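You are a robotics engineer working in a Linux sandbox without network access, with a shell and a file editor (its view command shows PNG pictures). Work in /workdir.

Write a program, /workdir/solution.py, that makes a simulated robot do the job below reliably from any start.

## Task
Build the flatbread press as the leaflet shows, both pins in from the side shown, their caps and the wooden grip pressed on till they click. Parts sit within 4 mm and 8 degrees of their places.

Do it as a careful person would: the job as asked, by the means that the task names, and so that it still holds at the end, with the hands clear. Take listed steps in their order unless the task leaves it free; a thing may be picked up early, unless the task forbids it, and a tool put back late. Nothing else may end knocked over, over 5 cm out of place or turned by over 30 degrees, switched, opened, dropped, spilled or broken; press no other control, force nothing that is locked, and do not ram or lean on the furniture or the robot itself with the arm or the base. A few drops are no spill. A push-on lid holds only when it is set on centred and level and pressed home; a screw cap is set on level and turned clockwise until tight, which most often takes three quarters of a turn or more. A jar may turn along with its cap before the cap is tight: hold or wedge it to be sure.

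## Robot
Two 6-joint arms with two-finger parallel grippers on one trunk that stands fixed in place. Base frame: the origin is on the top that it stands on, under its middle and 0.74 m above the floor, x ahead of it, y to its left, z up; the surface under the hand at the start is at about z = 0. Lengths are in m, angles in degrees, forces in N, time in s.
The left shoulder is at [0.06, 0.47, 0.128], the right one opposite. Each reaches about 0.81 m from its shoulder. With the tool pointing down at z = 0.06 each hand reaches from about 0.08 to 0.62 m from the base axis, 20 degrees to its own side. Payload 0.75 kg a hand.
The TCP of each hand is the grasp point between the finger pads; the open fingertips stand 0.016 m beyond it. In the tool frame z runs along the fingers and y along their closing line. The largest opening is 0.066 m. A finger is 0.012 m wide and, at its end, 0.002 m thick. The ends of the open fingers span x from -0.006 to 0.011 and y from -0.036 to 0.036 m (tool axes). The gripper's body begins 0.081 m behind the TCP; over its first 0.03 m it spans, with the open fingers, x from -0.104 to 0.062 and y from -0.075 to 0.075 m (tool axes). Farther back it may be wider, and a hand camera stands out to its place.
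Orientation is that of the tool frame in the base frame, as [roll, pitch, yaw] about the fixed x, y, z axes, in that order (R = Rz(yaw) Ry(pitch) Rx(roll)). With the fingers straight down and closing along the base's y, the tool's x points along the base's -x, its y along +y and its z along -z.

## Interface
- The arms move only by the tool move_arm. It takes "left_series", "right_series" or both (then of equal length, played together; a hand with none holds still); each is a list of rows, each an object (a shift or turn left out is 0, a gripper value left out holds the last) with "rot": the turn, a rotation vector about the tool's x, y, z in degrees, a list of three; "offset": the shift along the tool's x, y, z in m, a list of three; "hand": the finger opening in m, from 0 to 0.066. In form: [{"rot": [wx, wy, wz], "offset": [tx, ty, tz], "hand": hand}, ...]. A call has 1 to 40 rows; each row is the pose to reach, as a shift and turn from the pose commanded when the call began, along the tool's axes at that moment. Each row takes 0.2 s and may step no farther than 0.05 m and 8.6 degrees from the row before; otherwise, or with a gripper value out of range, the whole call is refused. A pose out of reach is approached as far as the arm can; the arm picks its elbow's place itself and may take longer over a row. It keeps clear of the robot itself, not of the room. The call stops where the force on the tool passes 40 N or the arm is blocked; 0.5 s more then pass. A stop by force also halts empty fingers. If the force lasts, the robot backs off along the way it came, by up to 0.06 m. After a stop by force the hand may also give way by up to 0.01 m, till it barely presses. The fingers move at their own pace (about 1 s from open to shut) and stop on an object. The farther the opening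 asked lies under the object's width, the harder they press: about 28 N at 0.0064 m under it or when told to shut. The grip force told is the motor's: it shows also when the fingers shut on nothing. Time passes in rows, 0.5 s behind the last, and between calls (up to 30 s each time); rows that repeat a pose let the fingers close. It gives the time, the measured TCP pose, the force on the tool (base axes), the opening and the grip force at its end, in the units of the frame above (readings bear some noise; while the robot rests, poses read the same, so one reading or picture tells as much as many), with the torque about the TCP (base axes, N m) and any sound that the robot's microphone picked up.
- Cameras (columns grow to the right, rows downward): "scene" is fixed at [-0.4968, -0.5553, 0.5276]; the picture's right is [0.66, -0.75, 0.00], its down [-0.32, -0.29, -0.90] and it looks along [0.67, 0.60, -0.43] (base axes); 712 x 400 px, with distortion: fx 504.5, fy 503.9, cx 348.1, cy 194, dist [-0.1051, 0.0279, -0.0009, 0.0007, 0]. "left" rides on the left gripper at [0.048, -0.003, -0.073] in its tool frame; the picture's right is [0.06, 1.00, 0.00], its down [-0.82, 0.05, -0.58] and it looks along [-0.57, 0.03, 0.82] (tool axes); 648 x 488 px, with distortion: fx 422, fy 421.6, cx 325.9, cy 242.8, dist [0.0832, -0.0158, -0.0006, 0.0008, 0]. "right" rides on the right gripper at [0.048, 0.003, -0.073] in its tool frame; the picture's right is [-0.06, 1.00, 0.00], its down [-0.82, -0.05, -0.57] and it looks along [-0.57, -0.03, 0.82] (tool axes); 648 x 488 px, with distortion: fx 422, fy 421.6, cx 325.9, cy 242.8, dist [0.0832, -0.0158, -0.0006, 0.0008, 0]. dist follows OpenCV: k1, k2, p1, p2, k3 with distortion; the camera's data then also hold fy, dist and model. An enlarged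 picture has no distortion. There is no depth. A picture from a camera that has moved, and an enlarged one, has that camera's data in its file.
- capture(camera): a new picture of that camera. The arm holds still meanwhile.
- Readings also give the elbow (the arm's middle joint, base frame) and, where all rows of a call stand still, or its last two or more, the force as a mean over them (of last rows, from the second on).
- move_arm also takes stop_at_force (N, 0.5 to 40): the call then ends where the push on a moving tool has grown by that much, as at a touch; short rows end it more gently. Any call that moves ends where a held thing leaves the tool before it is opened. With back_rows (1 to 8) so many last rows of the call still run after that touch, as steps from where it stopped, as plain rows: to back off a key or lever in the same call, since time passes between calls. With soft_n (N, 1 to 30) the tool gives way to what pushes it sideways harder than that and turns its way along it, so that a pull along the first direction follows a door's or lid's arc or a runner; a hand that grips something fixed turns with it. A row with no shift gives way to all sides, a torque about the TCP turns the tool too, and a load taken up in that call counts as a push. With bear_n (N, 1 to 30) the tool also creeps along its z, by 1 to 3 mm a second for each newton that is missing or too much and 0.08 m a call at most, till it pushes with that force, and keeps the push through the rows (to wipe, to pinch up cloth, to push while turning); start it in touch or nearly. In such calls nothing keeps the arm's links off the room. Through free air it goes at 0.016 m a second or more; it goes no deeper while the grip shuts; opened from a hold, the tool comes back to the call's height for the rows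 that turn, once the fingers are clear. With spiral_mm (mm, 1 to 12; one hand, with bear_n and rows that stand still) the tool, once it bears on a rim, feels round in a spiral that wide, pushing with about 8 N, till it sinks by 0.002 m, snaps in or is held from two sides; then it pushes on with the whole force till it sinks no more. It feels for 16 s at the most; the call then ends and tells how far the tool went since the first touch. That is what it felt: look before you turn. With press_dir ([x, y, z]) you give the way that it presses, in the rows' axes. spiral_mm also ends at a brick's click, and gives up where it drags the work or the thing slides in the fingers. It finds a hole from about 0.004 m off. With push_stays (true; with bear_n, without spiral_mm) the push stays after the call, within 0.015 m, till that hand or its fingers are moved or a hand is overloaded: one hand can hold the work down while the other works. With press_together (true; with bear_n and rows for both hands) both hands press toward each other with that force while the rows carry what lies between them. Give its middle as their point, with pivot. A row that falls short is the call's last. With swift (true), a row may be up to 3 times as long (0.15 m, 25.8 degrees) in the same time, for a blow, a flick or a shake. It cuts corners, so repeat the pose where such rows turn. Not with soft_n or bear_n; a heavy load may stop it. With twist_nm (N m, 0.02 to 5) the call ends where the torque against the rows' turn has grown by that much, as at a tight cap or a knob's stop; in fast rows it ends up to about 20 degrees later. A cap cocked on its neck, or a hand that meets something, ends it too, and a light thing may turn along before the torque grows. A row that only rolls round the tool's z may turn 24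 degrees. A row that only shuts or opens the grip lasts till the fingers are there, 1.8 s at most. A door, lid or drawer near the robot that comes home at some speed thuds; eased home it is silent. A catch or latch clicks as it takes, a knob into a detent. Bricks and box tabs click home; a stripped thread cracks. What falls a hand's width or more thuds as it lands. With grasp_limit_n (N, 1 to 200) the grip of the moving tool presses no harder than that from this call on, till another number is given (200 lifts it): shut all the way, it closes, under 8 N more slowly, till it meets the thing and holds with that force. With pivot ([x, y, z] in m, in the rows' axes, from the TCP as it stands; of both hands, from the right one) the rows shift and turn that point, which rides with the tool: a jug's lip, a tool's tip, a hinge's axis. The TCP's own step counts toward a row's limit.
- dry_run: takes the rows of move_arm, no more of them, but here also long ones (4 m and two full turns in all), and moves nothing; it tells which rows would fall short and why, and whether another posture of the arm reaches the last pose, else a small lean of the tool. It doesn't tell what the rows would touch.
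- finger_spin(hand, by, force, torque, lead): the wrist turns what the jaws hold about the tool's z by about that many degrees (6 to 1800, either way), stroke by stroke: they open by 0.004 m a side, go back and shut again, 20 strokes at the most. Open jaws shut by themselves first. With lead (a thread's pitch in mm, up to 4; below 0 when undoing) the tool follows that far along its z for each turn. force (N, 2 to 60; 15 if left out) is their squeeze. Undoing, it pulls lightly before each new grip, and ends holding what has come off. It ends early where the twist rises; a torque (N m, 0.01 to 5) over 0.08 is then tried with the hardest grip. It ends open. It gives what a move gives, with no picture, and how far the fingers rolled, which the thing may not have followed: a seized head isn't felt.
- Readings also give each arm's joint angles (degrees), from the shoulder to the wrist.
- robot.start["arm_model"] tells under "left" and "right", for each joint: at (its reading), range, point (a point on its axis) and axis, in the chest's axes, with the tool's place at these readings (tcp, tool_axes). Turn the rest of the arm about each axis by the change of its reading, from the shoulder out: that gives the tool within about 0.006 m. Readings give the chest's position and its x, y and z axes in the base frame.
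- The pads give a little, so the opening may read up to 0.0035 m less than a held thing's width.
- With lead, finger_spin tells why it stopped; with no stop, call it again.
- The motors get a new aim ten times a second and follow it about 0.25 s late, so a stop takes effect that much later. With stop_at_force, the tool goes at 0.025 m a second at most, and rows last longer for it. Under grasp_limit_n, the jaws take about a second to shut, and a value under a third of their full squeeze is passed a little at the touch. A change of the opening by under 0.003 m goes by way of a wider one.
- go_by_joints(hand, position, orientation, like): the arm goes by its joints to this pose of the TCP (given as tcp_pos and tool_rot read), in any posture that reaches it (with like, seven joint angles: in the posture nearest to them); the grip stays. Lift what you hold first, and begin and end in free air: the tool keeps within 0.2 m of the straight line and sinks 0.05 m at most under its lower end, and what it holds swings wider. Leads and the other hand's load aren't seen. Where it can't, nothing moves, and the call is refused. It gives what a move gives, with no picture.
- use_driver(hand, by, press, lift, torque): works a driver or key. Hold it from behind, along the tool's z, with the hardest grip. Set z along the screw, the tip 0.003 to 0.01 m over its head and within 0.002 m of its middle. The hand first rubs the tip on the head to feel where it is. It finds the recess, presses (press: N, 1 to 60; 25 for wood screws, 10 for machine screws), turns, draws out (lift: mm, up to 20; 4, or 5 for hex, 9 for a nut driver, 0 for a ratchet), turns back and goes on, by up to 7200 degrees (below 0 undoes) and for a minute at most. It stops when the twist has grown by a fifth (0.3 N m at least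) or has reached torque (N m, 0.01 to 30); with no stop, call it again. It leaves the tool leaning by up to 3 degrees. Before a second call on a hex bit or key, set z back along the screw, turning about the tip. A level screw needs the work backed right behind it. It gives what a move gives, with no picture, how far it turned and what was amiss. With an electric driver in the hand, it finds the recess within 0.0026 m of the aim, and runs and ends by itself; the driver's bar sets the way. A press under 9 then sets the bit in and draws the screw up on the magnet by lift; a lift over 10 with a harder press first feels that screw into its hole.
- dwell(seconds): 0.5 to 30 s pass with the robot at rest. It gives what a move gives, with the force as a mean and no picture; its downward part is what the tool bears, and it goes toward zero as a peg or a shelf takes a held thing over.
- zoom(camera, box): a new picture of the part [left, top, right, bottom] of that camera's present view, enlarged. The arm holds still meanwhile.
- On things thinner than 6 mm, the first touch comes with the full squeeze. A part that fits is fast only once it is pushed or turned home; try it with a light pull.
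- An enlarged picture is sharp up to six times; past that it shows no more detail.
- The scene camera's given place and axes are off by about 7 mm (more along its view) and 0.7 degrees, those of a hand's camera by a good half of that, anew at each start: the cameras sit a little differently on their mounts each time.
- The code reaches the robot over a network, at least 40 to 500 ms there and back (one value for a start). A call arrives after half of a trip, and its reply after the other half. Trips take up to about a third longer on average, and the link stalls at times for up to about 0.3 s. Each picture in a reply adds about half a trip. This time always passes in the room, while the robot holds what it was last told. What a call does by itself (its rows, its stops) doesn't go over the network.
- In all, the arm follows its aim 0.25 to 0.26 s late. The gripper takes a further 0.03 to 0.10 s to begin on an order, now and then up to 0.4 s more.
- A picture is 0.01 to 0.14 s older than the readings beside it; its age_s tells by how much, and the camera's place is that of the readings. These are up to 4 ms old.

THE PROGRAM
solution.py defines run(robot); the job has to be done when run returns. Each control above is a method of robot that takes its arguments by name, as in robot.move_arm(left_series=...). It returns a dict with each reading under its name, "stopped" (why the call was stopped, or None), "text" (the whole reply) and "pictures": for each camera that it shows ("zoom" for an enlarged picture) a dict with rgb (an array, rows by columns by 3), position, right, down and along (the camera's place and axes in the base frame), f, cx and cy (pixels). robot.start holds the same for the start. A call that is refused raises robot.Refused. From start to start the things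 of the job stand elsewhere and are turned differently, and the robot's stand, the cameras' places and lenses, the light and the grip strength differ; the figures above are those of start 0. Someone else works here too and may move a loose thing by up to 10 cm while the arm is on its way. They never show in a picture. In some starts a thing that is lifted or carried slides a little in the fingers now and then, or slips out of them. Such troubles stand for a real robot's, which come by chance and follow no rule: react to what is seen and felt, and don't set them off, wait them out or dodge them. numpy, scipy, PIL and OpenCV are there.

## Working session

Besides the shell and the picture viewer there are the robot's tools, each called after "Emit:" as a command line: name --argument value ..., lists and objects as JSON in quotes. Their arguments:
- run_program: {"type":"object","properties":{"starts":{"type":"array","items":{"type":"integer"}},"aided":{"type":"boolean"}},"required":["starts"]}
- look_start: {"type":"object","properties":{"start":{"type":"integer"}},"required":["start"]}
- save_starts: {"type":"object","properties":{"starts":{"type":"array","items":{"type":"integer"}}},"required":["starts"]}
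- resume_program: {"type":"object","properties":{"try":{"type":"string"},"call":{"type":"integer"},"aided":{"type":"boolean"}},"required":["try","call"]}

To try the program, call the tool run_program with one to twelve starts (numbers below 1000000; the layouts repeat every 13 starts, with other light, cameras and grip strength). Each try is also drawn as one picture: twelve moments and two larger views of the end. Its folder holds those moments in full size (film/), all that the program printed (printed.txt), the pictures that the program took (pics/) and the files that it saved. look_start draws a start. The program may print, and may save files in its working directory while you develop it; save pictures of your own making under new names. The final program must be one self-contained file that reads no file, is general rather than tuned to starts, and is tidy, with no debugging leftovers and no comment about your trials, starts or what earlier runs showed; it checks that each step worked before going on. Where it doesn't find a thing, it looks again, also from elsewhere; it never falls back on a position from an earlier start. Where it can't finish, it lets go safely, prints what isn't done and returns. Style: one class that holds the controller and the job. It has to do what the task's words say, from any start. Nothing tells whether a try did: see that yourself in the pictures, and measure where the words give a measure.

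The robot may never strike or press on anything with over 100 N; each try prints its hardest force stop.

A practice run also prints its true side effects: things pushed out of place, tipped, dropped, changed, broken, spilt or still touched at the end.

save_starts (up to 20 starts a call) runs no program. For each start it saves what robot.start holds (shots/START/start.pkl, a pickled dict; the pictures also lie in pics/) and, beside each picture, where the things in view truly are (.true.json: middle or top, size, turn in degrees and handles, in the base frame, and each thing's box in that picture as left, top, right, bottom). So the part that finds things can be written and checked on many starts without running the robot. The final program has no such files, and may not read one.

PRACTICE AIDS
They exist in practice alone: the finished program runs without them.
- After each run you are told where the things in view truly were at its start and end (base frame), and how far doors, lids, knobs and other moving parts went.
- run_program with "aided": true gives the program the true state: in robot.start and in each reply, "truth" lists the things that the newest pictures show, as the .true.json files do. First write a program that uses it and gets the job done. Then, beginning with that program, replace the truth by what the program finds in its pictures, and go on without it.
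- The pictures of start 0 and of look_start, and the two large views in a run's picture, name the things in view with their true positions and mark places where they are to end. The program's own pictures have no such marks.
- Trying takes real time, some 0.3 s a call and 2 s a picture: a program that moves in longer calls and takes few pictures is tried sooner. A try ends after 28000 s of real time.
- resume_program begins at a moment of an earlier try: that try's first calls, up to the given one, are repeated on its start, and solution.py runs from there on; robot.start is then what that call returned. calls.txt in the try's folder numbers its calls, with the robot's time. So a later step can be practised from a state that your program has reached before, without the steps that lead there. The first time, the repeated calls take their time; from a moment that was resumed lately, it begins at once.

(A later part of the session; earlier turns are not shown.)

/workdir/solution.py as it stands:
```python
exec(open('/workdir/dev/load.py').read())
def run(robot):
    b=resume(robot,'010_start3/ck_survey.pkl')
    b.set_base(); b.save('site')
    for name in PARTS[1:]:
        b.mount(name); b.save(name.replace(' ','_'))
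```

```bash
cd /workdir; cat dev/load.py dev/dbg.py dev/offline.py dev/worlds.py dev/mont.py; cat /tmp/t_site.py
```

```text
import glob
exec(compile(''.join(open(f).read() for f in sorted(glob.glob('/workdir/src/*.py'))),'all','exec'))
exec(open('/workdir/dev/dbg.py').read())
class Rec:
    """Counts calls and keeps the last truth."""
    def __init__(s,robot,n=0):
        s.r=robot; s.start=robot.start; s.n=n; s.Refused=robot.Refused; s.truth=robot.start.get('truth'); s.last=robot.start; s.t=0; s.all_truth={}
    def __getattr__(s,name):
        def call(**kw):
            r=getattr(s.r,name)(**kw); s.n+=1
            if r.get('pictures'):
                s.truth=r.get('truth')
                for t in s.truth or []:
                    two=t['name'] in('hinge pin','pin cap')
                    s.all_truth[t['name'],tuple(np.round(np.array(t['centre'])*50)) if two else 0]=t
            if 't' in r: s.t=r['t']; s.last=r
            if r.get('stopped'): print('   #%d stopped: %s'%(s.n,r['stopped']))
            for l in r['text'].split('\n'):
                if any(w in l.lower() for w in('sound','heard','click','thud')): print('   #%d %s'%(s.n,l))
            return r
        return call
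class Dev(PressBuilder):
    """Saves overlays and checkpoints."""
    quiet=False
    def snap(s,im,tag):
        os.makedirs('ov',exist_ok=True); cv2.putText(im,'#%d %s'%(s.robot.n,tag),(5,18),0,0.55,(255,255,0),2); cv2.imwrite('ov/%04d_%s.jpg'%(s.robot.n,tag.split()[0]),im[...,::-1],[1,92])
    def hunt(s,view,name,*a,**k):
        f=super().hunt(view,name,*a,**k)
        if f and s.table is not None and s.floor==0: s.snap(draw(view,{view.rig:EYE,name:f.seen}),'%s %.2f %.2f'%(name.replace(' ','_'),f.match,f.share))
        return f
    def fit_scene(s,poses,views,ties,needed):
        try: fit=super().fit_scene(poses,views,ties,needed)
        except RuntimeError:
            s.snap(np.hstack([cv2.resize(draw(v,poses),(648,488)) for v in views]),'lost'); raise
        s.last_match=' '.join('%s %.2f'%(n.replace('low ','l').replace('high ','h'),m) for n,m in fit.match.items() if m)
        s.snap(np.hstack([cv2.resize(draw(v,fit.poses),(648,488)) for v in views]),'watch '+s.last_match)
        return fit
    def log(s,*a): print('#%d'%s.robot.n,*a,flush=True)
    def look(s,arm,helper,span=85):
        e,short=super().look(arm,helper,span); a=Rotation.from_matrix((inv(s.seat(arm.load))@s.tool(arm)@arm.hold)[:3,:3]).as_euler('xyz',degrees=True)
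        s.log('   look',e.round(1),a.round(1),s.last_match); return e,short
    def drag(s,strokes):
        s.log('drag',fmt(s.places['base']),[(k[0],k[1]*n,k[2]*n) for k,n in ((k,len(list(g))) for k,g in groupby(strokes))]); r=super().drag(strokes); s.log(' ->',r,fmt(s.places['base'])); return r
    def take(s,arm,name,chosen):
        r=super().take(arm,name,chosen); s.log('take',arm.hand,name,r,'%.1f'%arm.width,fmt(arm.hold) if r else ''); return r
    def back_out(s,arm): s.log('BACK OUT',arm.load); super().back_out(arm)
    def press(s,arm,backer,tip,forces):
        r=super().press(arm,backer,tip,forces); s.log('press',r); return r
    def mount(s,name):
        s.log('== mount',name,'t=%.0f cpu=%.0f'%(s.robot.t,time.process_time())); super().mount(name); s.state()
    def state(s):
        s.log('state','base',fmt(s.places['base']),*['%s %s'%(n,fmt(inv(s.places['base']@SEATS[n]@shift(*handling(n).nose))@s.places[n]@shift(*handling(n).nose))) for n in s.mounted[-2:]])
    def true(s,name):
        c=[(apart(Q,s.places[name])[0],k,Q) for k,(n,Q) in enumerate(true_poses(s.robot.truth)) if n==name.split()[-1]]
        return min(c)[2] if c else EYE*np.nan
    def truth_of(s,arm,target,nose):
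        ts=true_poses(s.robot.truth); B=[T for k,T in ts if k=='base']; want=s.tool(arm)@arm.hold
        P=sorted([T for k,T in ts if k==arm.load.split()[-1]],key=lambda T:apart(T,want)[0])
        return 'true '+fmt(inv(B[0]@target@nose)@P[0]@nose) if B and P else ''
    def report(s,tag):
        out=[]
        for n,T in s.places.items():
            c=[(apart(Q,T),Q) for k,Q in s.truths() if k==n.split()[-1]]
            if c: d,Q=min(c,key=lambda x:x[0][0]); out.append('%s %.0f/%.0f'%(n,*d))
        print('#%d t=%.0f %s:'%(s.robot.n,s.robot.t,tag),', '.join(out))
    def truths(s): return true_poses(s.robot.all_truth.values())
    def save(s,tag):
        d={k:v for k,v in s.__dict__.items() if k not in('robot','views')}
        pickle.dump((s.robot.n,{k:v for k,v in s.robot.start.items()},d),open('ck_%s.pkl'%tag,'wb')); print('checkpoint',tag,'call',s.robot.n)
def resume(robot,path,cls=Dev):
    n,start,d=pickle.load(open('/workdir/runs/'+path,'rb')); r=Rec(robot,n); r.start=start
    b=cls.__new__(cls); b.__dict__.update(d); b.robot=r; b.views=[]
    for a in b.arms: a.__dict__.setdefault('bias',EYE); a.__dict__.setdefault('drag',None)
    b.time=0; b.__dict__.setdefault('lost',{})
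    return b
def show(b,arm,target,tag='',match=None):
    nose=shift(*handling(arm.load).nose); e=inv(target@nose)@b.held(arm)@nose
    print('  #%d %s'%(b.robot.n,tag),fmt(e),'F',(inv(b.places['base']@target)[:3,:3]@arm.force).round(1),('hold '+fmt(arm.hold)+' base '+fmt(b.places['base'])+' '+' '.join('%.2f'%v for v in match.values() if v)) if match else '')
    return e
import pickle,json,time,sys,os
np.set_printoptions(suppress=True,linewidth=200,precision=3)
def draw(view,poses,up=1):
    im=cv2.resize((255*(np.clip(view.image,0,255)/255)**0.75).astype(np.uint8),None,fx=up,fy=up,interpolation=cv2.INTER_CUBIC)
    cam=inv(poses[view.rig]@view.mount); cols=[(0,255,0),(255,0,255),(0,255,255),(255,255,0),(255,128,0)]; k=0
    for body in view.bodies:
        n,f,m=body
        if m is not None: continue
        e=outline(f,view,cam@poses[n],[(b[1],cam@poses[b[0]],b[2] or 0.0003) for b in view.bodies if b is not body],most=400)
        for p in e.pixels:
            cv2.circle(im,tuple(int(round(c*16)) for c in (p+0.5)*up-0.5),12,cols[k%5],-1,cv2.LINE_AA,4)
        k+=1
    return im
def sheet(ims,cols,path='/tmp/m.png',w=None):
    if w: ims=[cv2.resize(i,(w,int(i.shape[0]*w/i.shape[1])),interpolation=cv2.INTER_AREA) for i in ims]
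    h=max(i.shape[0] for i in ims); w=max(i.shape[1] for i in ims)
    W=np.zeros((h*((len(ims)+cols-1)//cols),w*cols,3),np.uint8)
    for k,i in enumerate(ims): W[k//cols*h:k//cols*h+i.shape[0],k%cols*w:k%cols*w+i.shape[1]]=i
    cv2.imwrite(path,W[...,::-1])
def true_poses(things):
    out=[]
    for t in things or []:
        k={'press base':'base','press plate':'plate','press lever':'lever','hinge pin':'pin','pin cap':'cap','wooden grip':'grip','leaflet':'leaflet'}.get(t['name'])
        if not k: continue
        c=np.array(t['centre']); T=on_table(c[0],c[1],t['yaw']+(-90 if k in('cap','grip') else 90),c[2])
        out.append((k,T@{'base':shift(0,0,-33),'plate':shift(-15.4,0,-13),'lever':shift(-112.4),'pin':shift(-27),'leaflet':shift(-96,0,-133)}.get(k,EYE)))
    return out
def fmt(T):
    e=Rotation.from_matrix(T[:3,:3]).as_euler('xyz',degrees=True); return '[%.1f %.1f %.1f | %.1f %.1f %.1f]'%(*T[:3,3]*1000,*e)
exec(open('/workdir/dev/load.py').read())
class Fake:
    def __init__(s,st): s.start=st
def load(run):
    st,log,mounts=pickle.load(open(run+'/log.pkl','rb')); b=PressBuilder(Fake(st)); truth={}
    for a,m in zip(b.arms,mounts): a.told_mounts=m
    for tag,v,t in log:
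        v.image=v.image.astype(np.float32); v.arm=b.arms[v.rig=='right']; v.tag=tag
        for k,T in true_poses(t): truth[k,tuple((T[:2,3]*50).round())]=T
    return b,[v for _,v,_ in log],[(k[0],T) for k,T in truth.items()]
RUNS=['runs/008_start0']+sorted(glob.glob('runs/009_*'))
def calibrated(run):
    b,views,truth=load(run)
    for a,(m,o,f) in zip(b.arms,pickle.load(open(run+'/cal.pkl','rb'))): a.mount,a.offsets,a.fix=m,o,f
    for v in views:
        v.mount=v.arm.mount; v.joints=solve_joints(v.arm.chain,v.told@inv(from_twist(to_twist(np.array(v.arm.told_mounts)).mean(0))),v.joints)[0]
    return b,[v for v in views if v.tag!='narrow'],truth
exec(open('/workdir/dev/offline.py').read())
def make():
    out={}
    for run in RUNS:
        b,views,truth=calibrated(run); s=int(run.split('start')[1])%13
        bare=np.max([bare_table(v,b.camera(v)) for v in views],0).astype(np.float32)
        table=ConvexHull(TABLE_GRID[cv2.morphologyEx(bare,cv2.MORPH_OPEN,np.ones((5,5)))>0.5][:,:2]).equations
        places={'leaflet':leaflet_place(bare)}
        for k,T in true_poses(json.load(open(f'shots/{s}/pics/000_scene.true.json'))['things']):
            places[k if k not in('pin','cap') else ('low ' if 'low '+k not in places else 'high ')+k]=T
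        f,g=places['low pin'],places['high pin']; places['rest']=on_table(*(f+g)[:2,3]/2,yaw_of(f+g),0.016)
        out[s]=places,table; print(s,fmt(places['leaflet']),len(places))
    pickle.dump(out,open('dev/worlds.pkl','wb'))
def world(s,cls=PressBuilder):
    b=cls(Fake(pickle.load(open(f'/workdir/shots/{s}/start.pkl','rb')))); b.floor=0
    b.places,b.table=pickle.load(open('/workdir/dev/worlds.pkl','rb'))[s]; return b
def plan_view(b,things,label=''):
    im=np.full((420,560,3),255,np.uint8)
    px=lambda p:(np.c_[280-p[:,1]*480,290-p[:,0]*480]).astype(np.int32)
    g=TABLE_GRID.reshape(-1,3); on=(g[:,:2]@b.table[:,:2].T+b.table[:,2]).max(1)<0
    cv2.fillConvexPoly(im,cv2.convexHull(px(g[on])),(245,240,220))
    for form,T,col in [(kind(n).form,T,(0,0,0)) for n,T in b.places.items()]+[(b.stand,EYE,(0,0,0))]+things:
        for _,pc in form.solids: cv2.polylines(im,[cv2.convexHull(px(apply(T,pc.points)))],True,col,1)
    cv2.putText(im,label,(5,15),0,0.5,(0,0,0)); return im
if __name__=='__main__' and sys.argv[0].endswith('worlds.py'): make()
import sys
from PIL import Image, ImageDraw
def mont(fs,out,cols=2,w=648):
    ims=[Image.open(f).convert('RGB') for f in fs]
    ims=[i.resize((w,int(i.height*w/i.width)),Image.LANCZOS) if i.width!=w else i for i in ims]
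    h=max(i.height for i in ims); rows=(len(ims)+cols-1)//cols
    W=Image.new('RGB',(w*cols,h*rows))
    for k,(f,i) in enumerate(zip(fs,ims)):
        ImageDraw.Draw(i).text((4,4),f.split('/')[-1],fill=(255,0,255))
        W.paste(i,((k%cols)*w,(k//cols)*h))
    W.save(out)
if __name__=='__main__':
    mont(sys.argv[3:],'/tmp/m.png',int(sys.argv[1]),int(sys.argv[2]))
exec(open('/workdir/dev/worlds.py').read().replace("__name__=='__main__'","False"))
ims=[]
for s in map(int,sys.argv[1:]):
    b=world(s); t=time.time()
    try:
        sites,m=b.sites(); t1=time.time(); st=b.strokes_to(sites,[])
    except RuntimeError as e: print(s,e); continue
    B=b.places['base']; course=list(accumulate([stroke(*q) for q in st],np.matmul,initial=B))
    print(s,'%.0fs %.0fs'%(t1-t,time.time()-t1),len(sites),'margin %.0f'%m,'from',fmt(B),'to',fmt(course[-1]),'%.0f'%b.rate(course[-1][None])[0],[(k[0],k[1]*n,k[2]*n) for k,n in ((k,len(list(g))) for k,g in groupby(st))],flush=True)
    cv2.imwrite(f'/tmp/plan{s:02d}.png',plan_view(b,[(KINDS['base'].form,T,(0,0,255)) for T in course[1:]]+[(kind(n).form,course[-1]@SEATS[n],(0,160,0)) for n in('base','lever','grip')],str(s)))
```

View /workdir/start0/pics/000_scene.png

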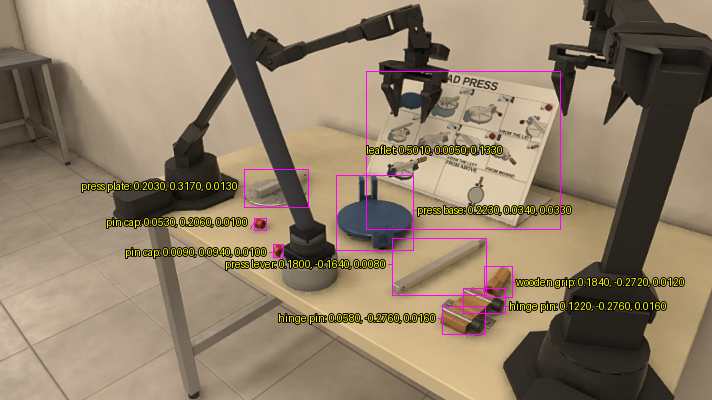

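```bash
cd /workdir; cut -c1-170 runs/029_start3/printed.txt | head -150; ls runs/029_start3 runs/029_start3/ov | head -150 | tr '\n' ' '
```

```text
checkpoint site call 84
#84 == mount plate t=0 cpu=11
#94 take left plate True 15.7 [12.3 -0.1 29.2 | 179.6 1.3 -179.7]
#104    look [ 2.9 -1.  40.6] [0.9 0.7 0.3] base 0.88 plate 0.88
#108    look [-0.2  1.2 37.2] [0.  0.  0.3] base 0.90 plate 0.91
#114    look [-0.8 -0.7 26.4] [-0.9  0.1  0.5] base 0.86 plate 0.95
#117    look [-1.  -0.2 26.4] [-1.6 -0.1  0.4] base 0.84 plate 0.93
#120    look [-0.8 -0.2 21.7] [-2.3 -0.4  0.2] base 0.84 plate 0.93
#124    look [-1.2  0.5 14.6] [-1.3 -0.3  0.4] base 0.89 plate 0.93
#127    look [-0.7 -0.4 11.9] [-2.2 -0.7  0.3] base 0.89 plate 0.94
#131    look [-0.7 -0.1  5.3] [-2.6 -0.9  0.3] base 0.92 plate 0.96
#134    look [-0.3 -0.1  3.1] [-2.4 -0.4  0.3] base 0.92 plate 0.94
#136    look [-0.2 -0.1  2.6] [-2.3 -0.1  0.3] base 0.92 plate 0.96
#143 state base [190.1 -25.3 -0.5 | 0.3 0.3 -5.6] plate [-0.9 0.5 0.5 | -0.1 -0.2 0.2]
checkpoint plate call 143
#143 == mount low pin t=278 cpu=19
#156 take right low pin True 18.3 [0.4 -0.0 8.3 | -179.6 -3.7 -179.7]
#166    look [-68.2   0.4  -6.1] [0.  7.4 0.4] base 0.88 plate 0.83 lpin 0.93
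#170    look [-69.4   0.2   0.4] [ 0.4  0.5 -0.1] base 0.87 plate 0.83 lpin 0.93
#176    look [-58.8   0.6   0.2] [-0.4 -1.  -0.4] base 0.85 plate 0.89 lpin 0.94
#179    look [-51.4   0.4   0.2] [-0.5 -0.7 -0.2] base 0.87 plate 0.89 lpin 0.95
#183    look [-43.6   0.    0.6] [-0.7 -0.6 -0.3] base 0.91 plate 0.86 lpin 0.94
#187    look [-36.8   0.    0.7] [-1.  -0.5 -0.1] base 0.92 plate 0.87 lpin 0.95
#191    look [-29.2   0.2   0.6] [-1.1 -0.6  0. ] base 0.93 plate 0.85 lpin 0.92
#195    look [-21.9   0.3   0.4] [-1.3 -1.   0.1] base 0.94 plate 0.87 lpin 0.89
#199    look [-14.8   0.1   1. ] [-1.3 -0.9 -0. ] base 0.92 plate 0.84 lpin 0.87
#203    look [-8.4 -0.6  0.2] [-1.2 -0.6 -0.8] base 0.91 plate 0.89 lpin 0.91
#207    look [-2.2 -0.6  0.5] [-1.3 -0.8 -1. ] base 0.90 plate 0.87 lpin 0.90
#213 state base [191.4 -26.2 1.0 | -0.7 0.3 -6.6] plate [-0.5 0.8 0.2 | -0.2 -0.1 0.9] low pin [-2.3 -0.1 -0.1 | -0.0 -0.3 0.1]
checkpoint low_pin call 213
#213 == mount low cap t=367 cpu=26
#232 take left low cap True 18.6 [3.2 0.0 12.0 | -178.7 -24.1 179.2]
#242    look [-24.2   3.1   4.6] [-1.1  0.5 -1.3] base 0.85 plate 0.74 lpin 0.96 lcap 0.95
#246    look [-22.5   0.4  -0.3] [-0.5 -0.4  0. ] base 0.85 plate 0.77 lpin 0.96 lcap 0.96
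#252    look [-11.   -0.9   0.6] [ 0.2 -1.9  0.3] base 0.89 plate 0.85 lpin 0.97 lcap 0.96
#257    look [-12.   -0.1  -0.1] [ 0.3 -1.9  0.9] base 0.89 plate 0.85 lpin 1.00 lcap 0.98
#260    look [-6.8 -0.4 -0.4] [ 0.  -2.   0.6] base 0.89 plate 0.85 lpin 1.00 lcap 0.98
#263    look [-5.6  0.9  0.3] [-0.4 -1.7  0.1] base 0.90 plate 0.86 lpin 0.96 lcap 0.97
#270    look [-9.3  0.5  2. ] [ 0.2 -0.8  1.2] base 0.93 plate 0.82 lpin 0.96 lcap 0.94
   #278 heard: snap
#279 press True
#286 state base [191.7 -24.3 -1.2 | 0.0 -0.3 -6.1] low pin [-1.4 0.1 -1.0 | -0.0 0.0 -0.1] low cap [2.7 -0.0 -1.1 | 0.2 -0.5 -0.0]
checkpoint low_cap call 286
#286 == mount lever t=471 cpu=33
#293 take right lever False 65.5 
#314 take right lever True 15.7 [-99.9 -0.6 12.2 | -179.2 0.2 0.3]
#324    look [ 3.5 -2.2 36.9] [-0.7 -0.4  0.1] base 0.94 plate 0.84 lever 0.93
#327    look [-1.   0.2 34.8] [-0.8 -0.6  0.5] base 0.95 plate 0.85 lever 0.93
#333    look [-0.2 -2.  22.4] [-1.5 -0.4 -0.1] base 0.97 plate 0.71 lever 0.86
#337    look [ 0.3 -1.2 24.1] [-1.5 -0.1 -0.1] base 0.97 plate 0.65 lever 0.87
#341    look [ 0.5 -1.1 23.5] [-1.8 -0.6  0.1] base 0.97 plate 0.71 lever 0.90
#344    look [ 0.4 -1.7 21.6] [-2.1 -0.5 -0.1] base 0.97 plate 0.65 lever 0.90
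#347    look [ 0.4 -1.6 22.8] [-2.4 -0.3  0. ] base 0.98 plate 0.71 lever 0.89
#351    look [ 0.5 -1.1 22.7] [-2.2 -0.2  0.1] base 0.96 plate 0.65 lever 0.89
#354    look [ 0.4 -0.9 21.9] [-2.3 -0.6  0.1] base 0.98 plate 0.64 lever 0.90
#355 BACK OUT lever
#361    look [ 0.3 -1.2 35.3] [ 0.   0.4 -0.3] base 0.95 plate 0.85 lever 0.93
#367    look [ 0.3 -1.3 23.1] [ 1.1  0.3 -0.6] base 0.96 plate 0.65 lever 0.92
#370    look [ 0.2 -1.2 22.4] [ 1.1  0.4 -0.5] base 0.95 plate 0.71 lever 0.88
#373    look [ 0.1 -1.8 24.1] [ 0.8  0.4 -0.5] base 0.96 plate 0.65 lever 0.85
#376    look [-0.2 -1.5 21.5] [ 1.1  0.1 -0.5] base 0.97 plate 0.70 lever 0.85
#379    look [-0.1 -1.3 24.4] [ 1.   0.3 -0.3] base 0.97 plate 0.63 lever 0.88
#385    look [ 0.5 -1.3 22.7] [ 1.2  0.4 -0.7] base 0.96 plate 0.65 lever 0.92
#389    look [ 0.3 -1.9 22.4] [ 0.9  0.1 -0.5] base 0.98 plate 0.65 lever 0.91
#389 BACK OUT lever
#394    look [ 0.5 -1.9 34.4] [ 0.5  0.5 -0.4] base 0.95 plate 0.86 lever 0.95
#400    look [ 0.3 -1.6 23. ] [ 1.3  0.4 -0.5] base 0.96 plate 0.68 lever 0.88
#403    look [ 0.3 -1.2 24.4] [ 1.2  0.5 -0.4] base 0.97 plate 0.68 lever 0.83
#406    look [ 0.1 -0.3 23.6] [ 1.6 -0.1 -0.2] base 0.96 plate 0.58 lever 0.89
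#409    look [-0.1 -0.6 16.8] [ 1.8 -0.2 -0.5] base 0.98 plate 0.76 lever 0.89
#412    look [ 0.1 -0.4 14.9] [ 1.3 -0.2 -0.3] base 0.96 plate 0.78 lever 0.89
#415    look [ 0.3  0.3 13.4] [ 1.9 -0.4 -0.3] base 0.96 plate 0.80 lever 0.89
#418    look [ 0.3 -0.1 10.7] [ 1.  -0.2 -0.4] base 0.97 plate 0.86 lever 0.90
#422    look [ 0.9 -0.2  1.9] [ 0.3  0.  -0.7] base 0.96 plate 0.93 lever 0.84
#424    look [1. 0. 2.] [ 0.1  0.  -0.7] base 0.93 plate 0.93 lever 0.88
#427    look [ 1.  -0.4  2.5] [-0.2 -0.1 -0.7] base 0.92 plate 0.92 lever 0.92
#430    look [ 0.5 -0.5  2.7] [-0.1 -0.1 -0.6] base 0.93 plate 0.90 lever 0.93
#437 state base [192.3 -24.5 0.8 | 0.0 0.1 -6.4] low cap [-0.0 0.0 0.0 | 0.0 0.0 -0.0] lever [0.3 0.0 -0.2 | -0.1 0.1 -0.8]
checkpoint lever call 437
#437 == mount high pin t=652 cpu=51
#447 take right high pin True 18.7 [0.3 -0.0 8.8 | -179.8 -10.0 180.0]
#454    look [-65.5  -1.7  -0.6] [14.8  0.2 -1.6] base 0.86 plate 0.45 lever 0.78 hpin 0.89
#457    look [-68.3  -0.5   1.4] [14.5  0.8  0. ] base 0.86 plate 0.52 lever 0.81 hpin 0.88
#463    look [-56.4   0.4  -0.3] [14.5 -0.9 -0.3] base 0.86 plate 0.88 lever 0.77 hpin 0.89
#466    look [-51.2   0.2   0.3] [14.3 -0.8 -0.5] base 0.87 plate 0.83 lever 0.77 hpin 0.88
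#470    look [-45.4   0.8   2.5] [14.5 -2.3  0.2] base 0.84 plate 0.73 lever 0.70 hpin 0.88
#474    look [-36.2   0.9   3.8] [14.1 -3.2 -0.1] base 0.83 plate 0.72 lever 0.67 hpin 0.91
#478    look [-27.8   0.8   6.3] [13.9 -4.8 -0.2] base 0.82 plate 0.73 lever 0.69 hpin 0.93
#482    look [-22.4   1.2   5.3] [14.2 -4.1  0.6] base 0.82 plate 0.80 lever 0.71 hpin 0.95
#486    look [-16.7   1.1   6.5] [14.  -5.1  0.4] base 0.81 plate 0.82 lever 0.71 hpin 0.93
#489    look [-14.9   1.1   6.5] [14.  -5.4  0.4] base 0.82 plate 0.79 lever 0.71 hpin 0.93
#492    look [-13.1   1.4   5.9] [13.7 -4.9  0.8] base 0.80 plate 0.81 lever 0.73 hpin 0.90
#495    look [-12.2   1.1   6.1] [14.2 -5.3  0.2] base 0.82 plate 0.73 lever 0.73 hpin 0.83
#498    look [-10.5   0.9   6. ] [13.7 -5.1  0.3] base 0.80 plate 0.65 lever 0.73 hpin 0.78
#501    look [-9.6  1.   4.6] [13.3 -3.4  0.8] base 0.73 plate 0.78 lever 0.79 hpin 0.83
#504    look [-7.5  1.8  4.8] [13.  -3.2  1.8] base 0.81 plate 0.68 lever 0.79 hpin 0.87
#507    look [-4.2  1.6  5.1] [13.9 -3.   0.9] base 0.71 plate 0.76 lever 0.79 hpin 0.87
#510    look [-7.9  0.4  2.1] [12.4 -3.2  0.7] base 0.86 plate 0.77 lever 0.91 hpin 0.94
#513    look [-5.2  0.6  2.1] [12.6 -2.7  1.1] base 0.86 plate 0.72 lever 0.91 hpin 0.94
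#516    look [-3.   0.6  2.1] [12.7 -2.7  1. ] base 0.93 plate 0.73 lever 0.90 hpin 0.92
#522 state base [192.5 -24.4 -0.0 | -0.0 0.3 -5.9] lever [-0.5 0.6 -0.3 | 0.0 0.1 -1.1] high pin [-2.5 0.8 0.3 | -0.0 -0.6 1.3]
checkpoint high_pin call 522
#522 == mount high cap t=760 cpu=71
#531 take left high cap True 18.7 [3.1 0.0 11.3 | -179.4 -24.3 179.7]
#540    look [-27.8   2.4   0.1] [-0.3 -1.1 -2.4] base 0.97 plate 0.99 lever 0.92 hpin 0.92 hcap 0.93
#544    look [-23.2  -0.7  -0.1] [0.1 0.1 0.5] base 0.97 plate 1.00 lever 0.93 hpin 0.95 hcap 0.94
#550    look [-12.2  -0.8  -0.5] [ 0.1 -0.   1.1] base 0.98 plate 1.00 lever 1.00 hpin 0.96 hcap 0.96
#553    look [-13.3  -0.3  -0.6] [0.  0.3 1.3] base 0.97 plate 1.00 lever 1.00 hpin 0.99 hcap 0.95
#556    look [-8.   0.  -0.2] [ 0.2 -0.1  1.2] base 0.96 plate 0.74 lever 1.00 hpin 1.00 hcap 0.97
#559    look [-5.2  1.   0.9] [ 0.6 -0.4  1.9] base 0.98 plate 0.62 lever 1.00 hpin 0.98 hcap 0.97
#567    look [-4.5 -0.   1. ] [0.5 0.5 3. ] base 0.99 plate 0.31 lever 1.00 hpin 0.98 hcap 0.90
   #575 heard: snap
#576 press True
#583 state base [192.1 -25.3 -0.5 | 0.1 -0.1 -5.9] high pin [-1.1 0.2 -0.5 | -0.0 -0.2 0.7] high cap [2.6 -0.6 -0.6 | 2.5 0.1 1.1]
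checkpoint high_cap call 583
#583 == mount grip t=850 cpu=80
#596 take right grip True 22.9 [-4.3 -0.0 10.2 | 179.0 -0.6 -179.7]
#605    look [-41.8   1.2  -1.7] [0.5 0.1 0.4] base 0.90 plate 0.92 lpin 0.87 lcap 0.93 lever 0.88 grip 0.93
#611    look [-29.4   1.4  -0.4] [0.7 0.1 0.5] base 0.89 plate 0.96 lpin 0.85 lcap 0.95 lever 0.92 grip 0.95
#614    look [-29.6   0.6  -0.1] [0.6 0.2 0.6] base 0.90 plate 0.95 lpin 0.85 lcap 0.94 lever 0.90 grip 0.96
#617    look [-25.1   0.4   0.7] [ 1.2 -0.1  0.4] base 0.89 plate 0.91 lpin 0.88 lcap 0.97 lever 0.92 grip 0.95
#621    look [-19.5   0.3  -0.3] [1.  0.  0.4] base 0.90 plate 0.95 lpin 0.68 lcap 1.00 lever 0.85 grip 0.94
#624    look [-16.7   0.4   0.2] [1.2 0.2 0.8] base 0.89 plate 0.94 lpin 0.64 lcap 1.00 lever 0.82 grip 0.95
#624 state base [192.5 -25.0 1.0 | -0.0 0.2 -5.8] high pin [0.0 0.0 0.0 | -0.0 0.0 0.0] high cap [-0.0 -0.0 0.0 | -0.0 0.0 0.0]
checkpoint grip call 624
runs/029_start3: calls.txt ck_grip.pkl ck_high_cap.pkl ck_high_pin.pkl ck_lever.pkl ck_low_cap.pkl ck_low_pin.pkl ck_plate.pkl ck_site.pkl film film.png ov pics printed.txt solution.py  runs/029_start3/ov: 0086_plate.jpg 0088_plate.jpg 0097_watch.jpg 0104_watch.jpg 0108_watch.jpg 0114_watch.jpg 0117_watch.jpg 0120_watch.jpg 0124_watch.jpg 0127_watch.jpg 0131_watch.jpg 0134_watch.jpg 0136_watch.jpg 0141_watch.jpg 0145_low_pin.jpg 0147_low_pin.jpg 0160_watch.jpg 0166_watch.jpg 0170_watch.jpg 0176_watch.jpg 0179_watch.jpg 0183_watch.jpg 0187_watch.jpg 0191_watch.jpg 0195_watch.jpg 0199_watch.jpg 0203_watch.jpg 0207_watch.jpg 0211_watch.jpg 0215_low_cap.jpg 0218_low_cap.jpg 0236_watch.jpg 0242_watch.jpg 0246_watch.jpg 0252_watch.jpg 0257_watch.jpg 0260_watch.jpg 0263_watch.jpg 0270_watch.jpg 0284_watch.jpg 0289_lever.jpg 0293_lever.jpg 0295_lever.jpg 0297_lever.jpg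 0299_lever.jpg 0301_lever.jpg 0318_watch.jpg 0324_watch.jpg 0327_watch.jpg 0333_watch.jpg 0337_watch.jpg 0341_watch.jpg 0344_watch.jpg 0347_watch.jpg 0351_watch.jpg 0354_watch.jpg 0361_watch.jpg 0367_watch.jpg 0370_watch.jpg 0373_watch.jpg 0376_watch.jpg 0379_watch.jpg 0385_watch.jpg 0389_watch.jpg 0394_watch.jpg 0400_watch.jpg 0403_watch.jpg 0406_watch.jpg 0409_watch.jpg 0412_watch.jpg 0415_watch.jpg 0418_watch.jpg 0422_watch.jpg 0424_watch.jpg 0427_watch.jpg 0430_watch.jpg 0435_watch.jpg 0440_high_pin.jpg 0444_high_pin.jpg 0450_watch.jpg 0454_watch.jpg 0457_watch.jpg 0463_watch.jpg 0466_watch.jpg 0470_watch.jpg 0474_watch.jpg 0478_watch.jpg 0482_watch.jpg 0486_watch.jpg 0489_watch.jpg 0492_watch.jpg 0495_watch.jpg 0498_watch.jpg 0501_watch.jpg 0504_watch.jpg 0507_watch.jpg 0510_watch.jpg 0513_watch.jpg 0516_watch.jpg 0520_watch.jpg 0524_high_cap.jpg 0526_high_cap.jpg 0535_watch.jpg 0540_watch.jpg 0544_watch.jpg 0550_watch.jpg 0553_watch.jpg 0556_watch.jpg 0559_watch.jpg 0567_watch.jpg 0581_watch.jpg 0586_grip.jpg 0590_grip.jpg 0600_watch.jpg 0605_watch.jpg 0611_watch.jpg 0614_watch.jpg 0617_watch.jpg 0621_watch.jpg 0624_watch.jpg 
```

```bash
cd /workdir/runs/029_start3/ov; python3 ../../../dev/mont.py 1 1296 0341_watch.jpg 0478_watch.jpg 0624_watch.jpg
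```

```text
(no output)
```

View /tmp/m.png

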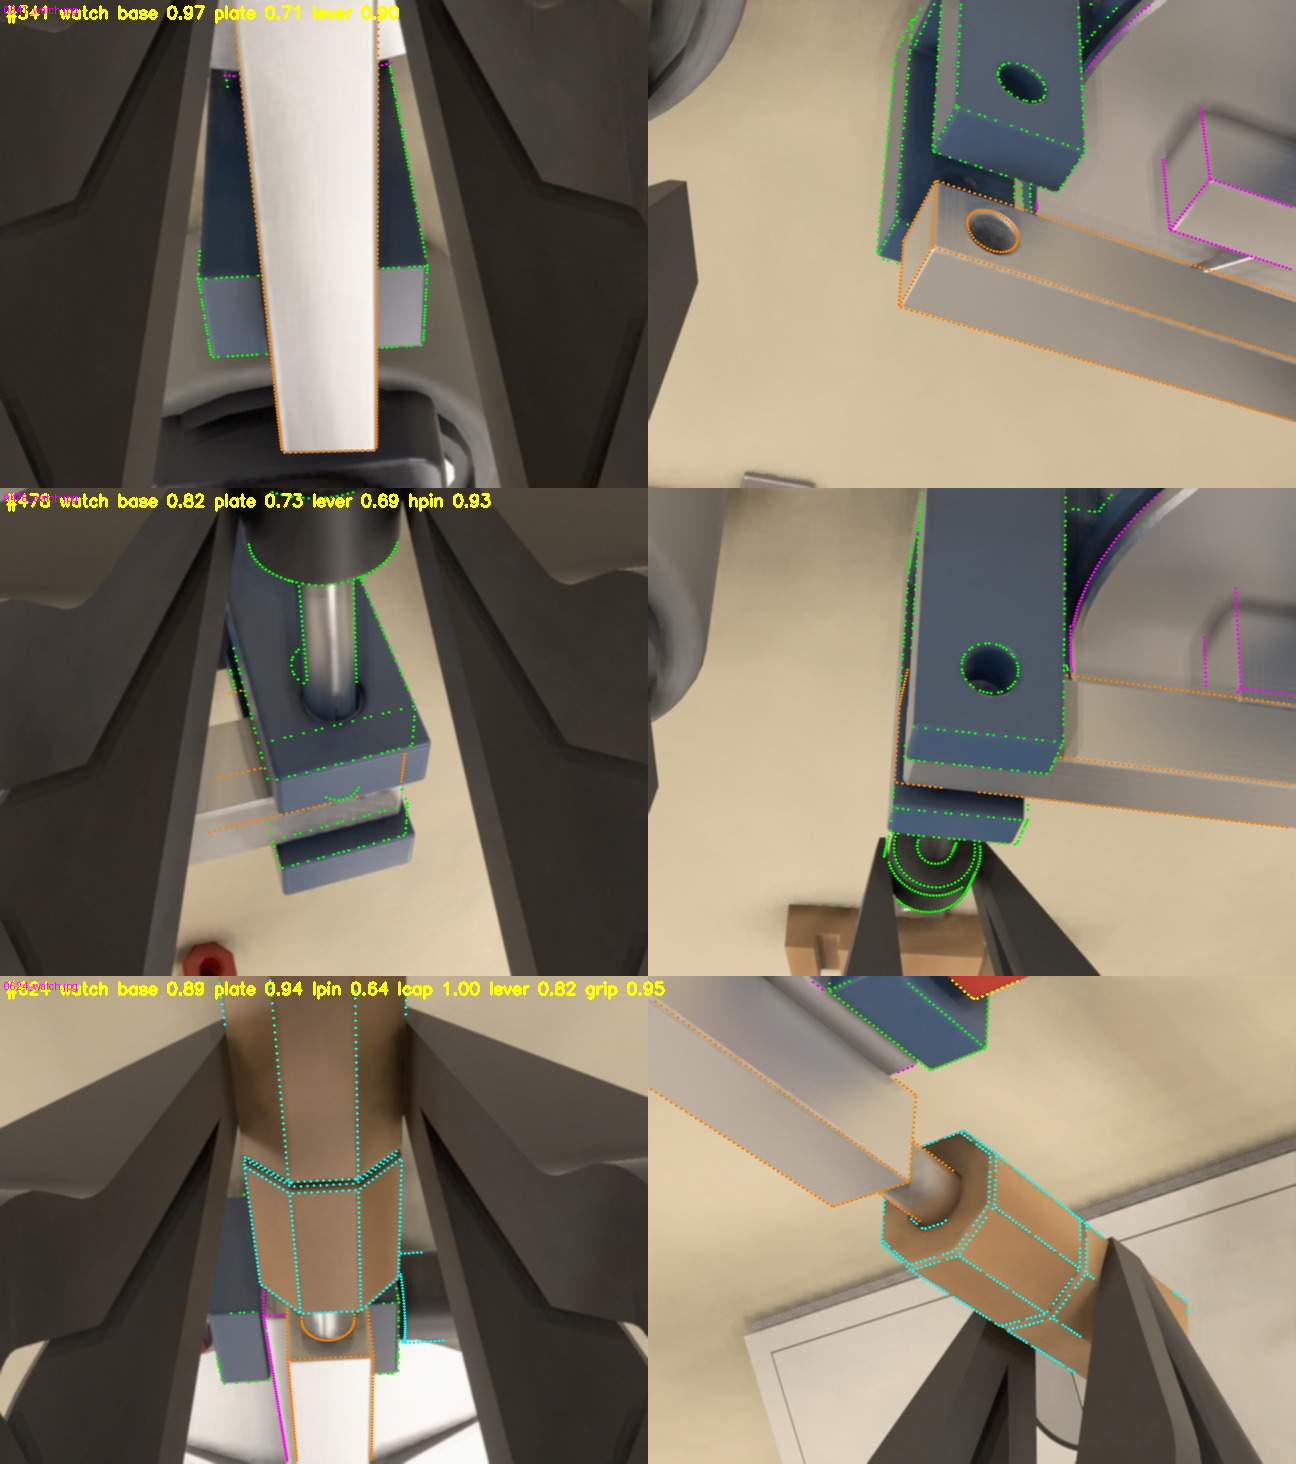

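```bash
cd /workdir/runs/029_start3/ov; python3 ../../../dev/mont.py 1 1296 0466_watch.jpg 0470_watch.jpg 0474_watch.jpg
```

```text
(no output)
```

View /tmp/m.png

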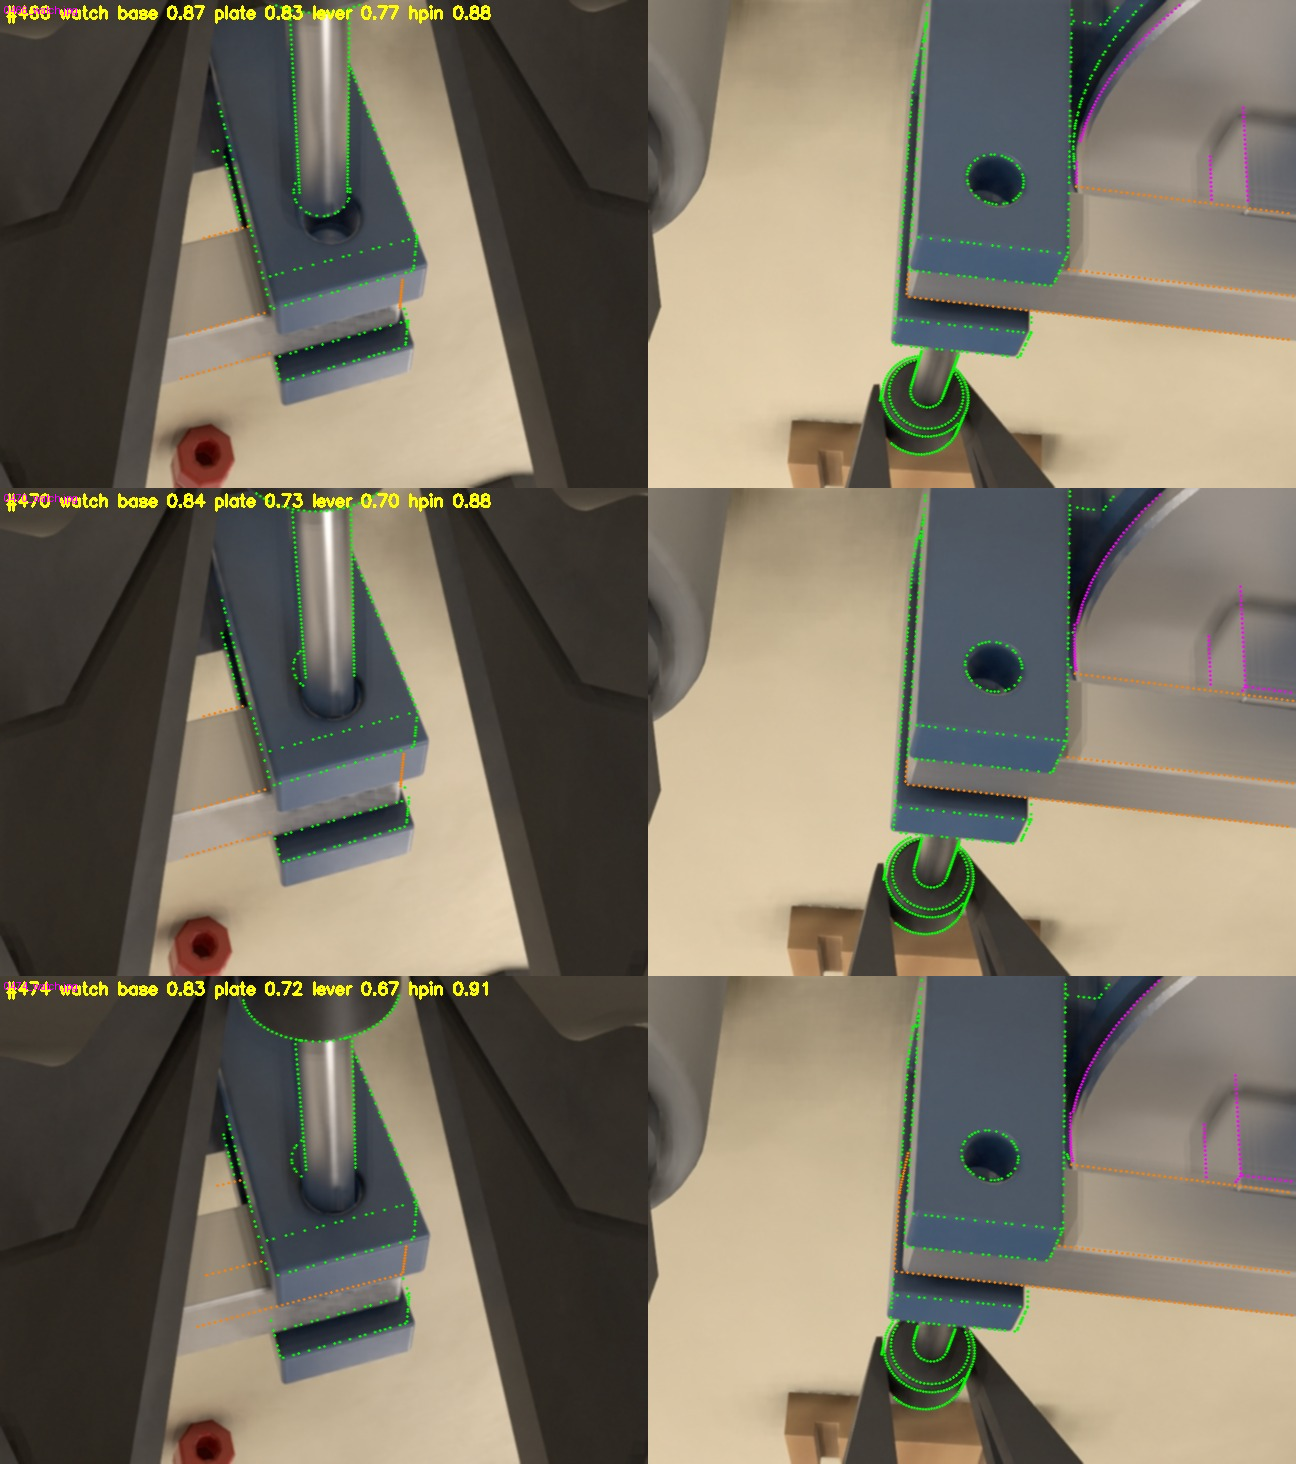

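```bash
cd /workdir/runs; for d in 009_* 010_* 029_*; do f=$(ls -tr $d/pics/*.png | head -1); l=$(ls -t $d/pics/*.png | head -1); echo $d $(stat -c %y $f | cut -c12-19) $(stat -c %y $l | cut -c12-19) $(stat -c %y $d/solution.py | cut -c12-19) $(stat -c %y $d/film.png | cut -c12-19) $(wc -l < $d/calls.txt) $(ls $d/pics/*.png | wc -l); done; head -5 029_start3/calls.txt | cut -c1-200; awk '{print $2}' 029_start3/calls.txt | sort | uniq -c | sort -rn | head; ls 029_start3/pics | head -20; nproc; df -h /workdir | tail -1
```

```text
009_start14 08:31:59 00:00:00 46 0
009_start15 08:31:36 00:00:00 46 0
009_start16 08:31:58 00:00:00 46 0
009_start17 08:31:19 00:00:00 46 0
009_start18 08:31:20 00:00:00 46 0
009_start19 08:31:20 00:00:00 46 0
009_start20 08:31:37 00:00:00 46 0
009_start21 08:32:00 00:00:00 46 0
009_start22 08:31:37 00:00:00 46 0
009_start23 08:31:38 00:00:00 46 0
009_start24 08:31:20 00:00:00 46 0
009_start25 08:31:59 00:00:00 46 0
010_start0 08:47:50 00:00:00 102 0
010_start1 08:47:51 00:00:00 70 0
010_start3 08:47:50 00:00:00 124 0
029_start3 00:00:00 00:00:00 16:24:05 00:00:00 624 216
1 2.8 s move_arm
2 5.7 s move_arm
3 8.8 s move_arm
4 9.3 s capture
5 11.6 s move_arm
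      1 99.8
      1 99.4
      1 96.3
      1 95.8
      1 93.2
      1 910.8
      1 910.1
      1 909.7
      1 907.6
      1 907.0
108_right.json
108_right.png
111_zoom.json
111_zoom.png
113_zoom.json
113_zoom.png
123_zoom.json
123_zoom.png
130_zoom.json
130_zoom.png
131_zoom.json
131_zoom.png
134_zoom.json
134_zoom.png
135_zoom.json
135_zoom.png
141_zoom.json
141_zoom.png
142_zoom.json
142_zoom.png
2
/dev/vda        252G  2.0G   80G   3% /ls: cannot access '009_start14/pics/*.png': No such file or directory
ls: cannot access '009_start14/pics/*.png': No such file or directory
stat: missing operand
Try 'stat --help' for more information.
stat: missing operand
Try 'stat --help' for more information.
ls: cannot access '009_start14/pics/*.png': No such file or directory
ls: cannot access '009_start15/pics/*.png': No such file or directory
ls: cannot access '009_start15/pics/*.png': No such file or directory
stat: missing operand
Try 'stat --help' for more information.
stat: missing operand
Try 'stat --help' for more information.
ls: cannot access '009_start15/pics/*.png': No such file or directory
ls: cannot access '009_start16/pics/*.png': No such file or directory
ls: cannot access '009_start16/pics/*.png': No such file or directory
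stat: missing operand
Try 'stat --help' for more information.
stat: missing operand
Try 'stat --help' for more information.
ls: cannot access '009_start16/pics/*.png': No such file or directory
ls: cannot access '009_start17/pics/*.png': No such file or directory
ls: cannot access '009_start17/pics/*.png': No such file or directory
stat: missing operand
Try 'stat --help' for more information.
stat: missing operand
Try 'stat --help' for more information.
ls: cannot access '009_start17/pics/*.png': No such file or directory
ls: cannot access '009_start18/pics/*.png': No such file or directory
ls: cannot access '009_start18/pics/*.png': No such file or directory
stat: missing operand
Try 'stat --help' for more information.
stat: missing operand
Try 'stat --help' for more information.
ls: cannot access '009_start18/pics/*.png': No such file or directory
ls: cannot access '009_start19/pics/*.png': No such file or directory
ls: cannot access '009_start19/pics/*.png': No such file or directory
stat: missing operand
Try 'stat --help' for more information.
stat: missing operand
Try 'stat --help' for more information.
ls: cannot access '009_start19/pics/*.png': No such file or directory
ls: cannot access '009_start20/pics/*.png': No such file or directory
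ls: cannot access '009_start20/pics/*.png': No such file or directory
stat: missing operand
Try 'stat --help' for more information.
stat: missing operand
Try 'stat --help' for more information.
ls: cannot access '009_start20/pics/*.png': No such file or directory
ls: cannot access '009_start21/pics/*.png': No such file or directory
ls: cannot access '009_start21/pics/*.png': No such file or directory
stat: missing operand
Try 'stat --help' for more information.
stat: missing operand
Try 'stat --help' for more information.
ls: cannot access '009_start21/pics/*.png': No such file or directory
ls: cannot access '009_start22/pics/*.png': No such file or directory
ls: cannot access '009_start22/pics/*.png': No such file or directory
stat: missing operand
Try 'stat --help' for more information.
stat: missing operand
Try 'stat --help' for more information.
ls: cannot access '009_start22/pics/*.png': No such file or directory
ls: cannot access '009_start23/pics/*.png': No such file or directory
ls: cannot access '009_start23/pics/*.png': No such file or directory
stat: missing operand
Try 'stat --help' for more information.
stat: missing operand
Try 'stat --help' for more information.
ls: cannot access '009_start23/pics/*.png': No such file or directory
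ls: cannot access '009_start24/pics/*.png': No such file or directory
ls: cannot access '009_start24/pics/*.png': No such file or directory
stat: missing operand
Try 'stat --help' for more information.
stat: missing operand
Try 'stat --help' for more information.
ls: cannot access '009_start24/pics/*.png': No such file or directory
ls: cannot access '009_start25/pics/*.png': No such file or directory
ls: cannot access '009_start25/pics/*.png': No such file or directory
stat: missing operand
Try 'stat --help' for more information.
stat: missing operand
Try 'stat --help' for more information.
ls: cannot access '009_start25/pics/*.png': No such file or directory
ls: cannot access '010_start0/pics/*.png': No such file or directory
ls: cannot access '010_start0/pics/*.png': No such file or directory
stat: missing operand
Try 'stat --help' for more information.
stat: missing operand
Try 'stat --help' for more information.
ls: cannot access '010_start0/pics/*.png': No such file or directory
ls: cannot access '010_start1/pics/*.png': No such file or directory
ls: cannot access '010_start1/pics/*.png': No such file or directory
stat: missing operand
Try 'stat --help' for more information.
stat: missing operand
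Try 'stat --help' for more information.
ls: cannot access '010_start1/pics/*.png': No such file or directory
ls: cannot access '010_start3/pics/*.png': No such file or directory
ls: cannot access '010_start3/pics/*.png': No such file or directory
stat: missing operand
Try 'stat --help' for more information.
stat: missing operand
Try 'stat --help' for more information.
ls: cannot access '010_start3/pics/*.png': No such file or directory
```

```bash
cd /workdir/runs; ls -ld --time-style=+%H:%M:%S * | awk '{print $7,$6}' | tr '\n' ';'; echo; ls -l --time-style=+%H:%M:%S 009_start14 029_start3 | awk '{print $7,$6,$5}' | tr '\n' ';'; ls 009_start14/pics | wc -l
```

```text
003_start3 13:01:01;004_start3 13:01:01;005_start3 13:01:01;006_start16 13:01:01;006_start2 13:01:01;007_start16 13:01:11;007_start2 13:01:11;008_start0 13:01:16;009_start14 13:01:16;009_start15 13:01:16;009_start16 13:01:16;009_start17 13:01:16;009_start18 13:01:16;009_start19 13:01:16;009_start20 13:01:16;009_start21 13:01:16;009_start22 13:01:16;009_start23 13:01:16;009_start24 13:01:16;009_start25 13:01:16;010_start0 13:01:16;010_start1 13:01:16;010_start3 13:01:16;011_start3 13:01:18;012_start3 13:13:32;013_start3 13:17:38;014_start3 13:25:22;015_start3 13:30:39;016_start3 13:37:41;017_start3 13:44:47;018_start3 13:51:01;019_start3 13:58:25;020_start3 14:09:53;021_start14 14:13:30;021_start15 14:13:30;021_start3 14:13:32;022_start3 14:21:16;023_start3 14:28:20;024_start3 14:50:37;025_start3 15:19:57;026_start3 15:23:02;027_start3 15:30:08;028_start3 15:58:56;029_start3 16:53:05;
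  ;  ;cal.pkl 08:40:10 922;calls.txt 00:00:00 841;film.png 00:00:00 1188808;log.pkl 08:33:32 21770300;printed.txt 08:33:32 20;solution.py 08:31:59 994;  ;  ;  ;calls.txt 00:00:00 12067;ck_grip.pkl 16:51:47 3015755;ck_high_cap.pkl 16:49:56 2967706;ck_high_pin.pkl 16:46:30 2967688;ck_lever.pkl 16:42:10 2967671;ck_low_cap.pkl 16:36:30 2967671;ck_low_pin.pkl 16:33:08 3003789;ck_plate.pkl 16:30:25 3003440;ck_site.pkl 16:27:40 3002861;film 16:53:05 4096;film.png 00:00:00 1256519;ov 16:51:47 4096;pics 16:51:47 20480;printed.txt 16:51:47 9488;solution.py 16:24:05 218;0ls: cannot access '009_start14/pics': No such file or directory
```

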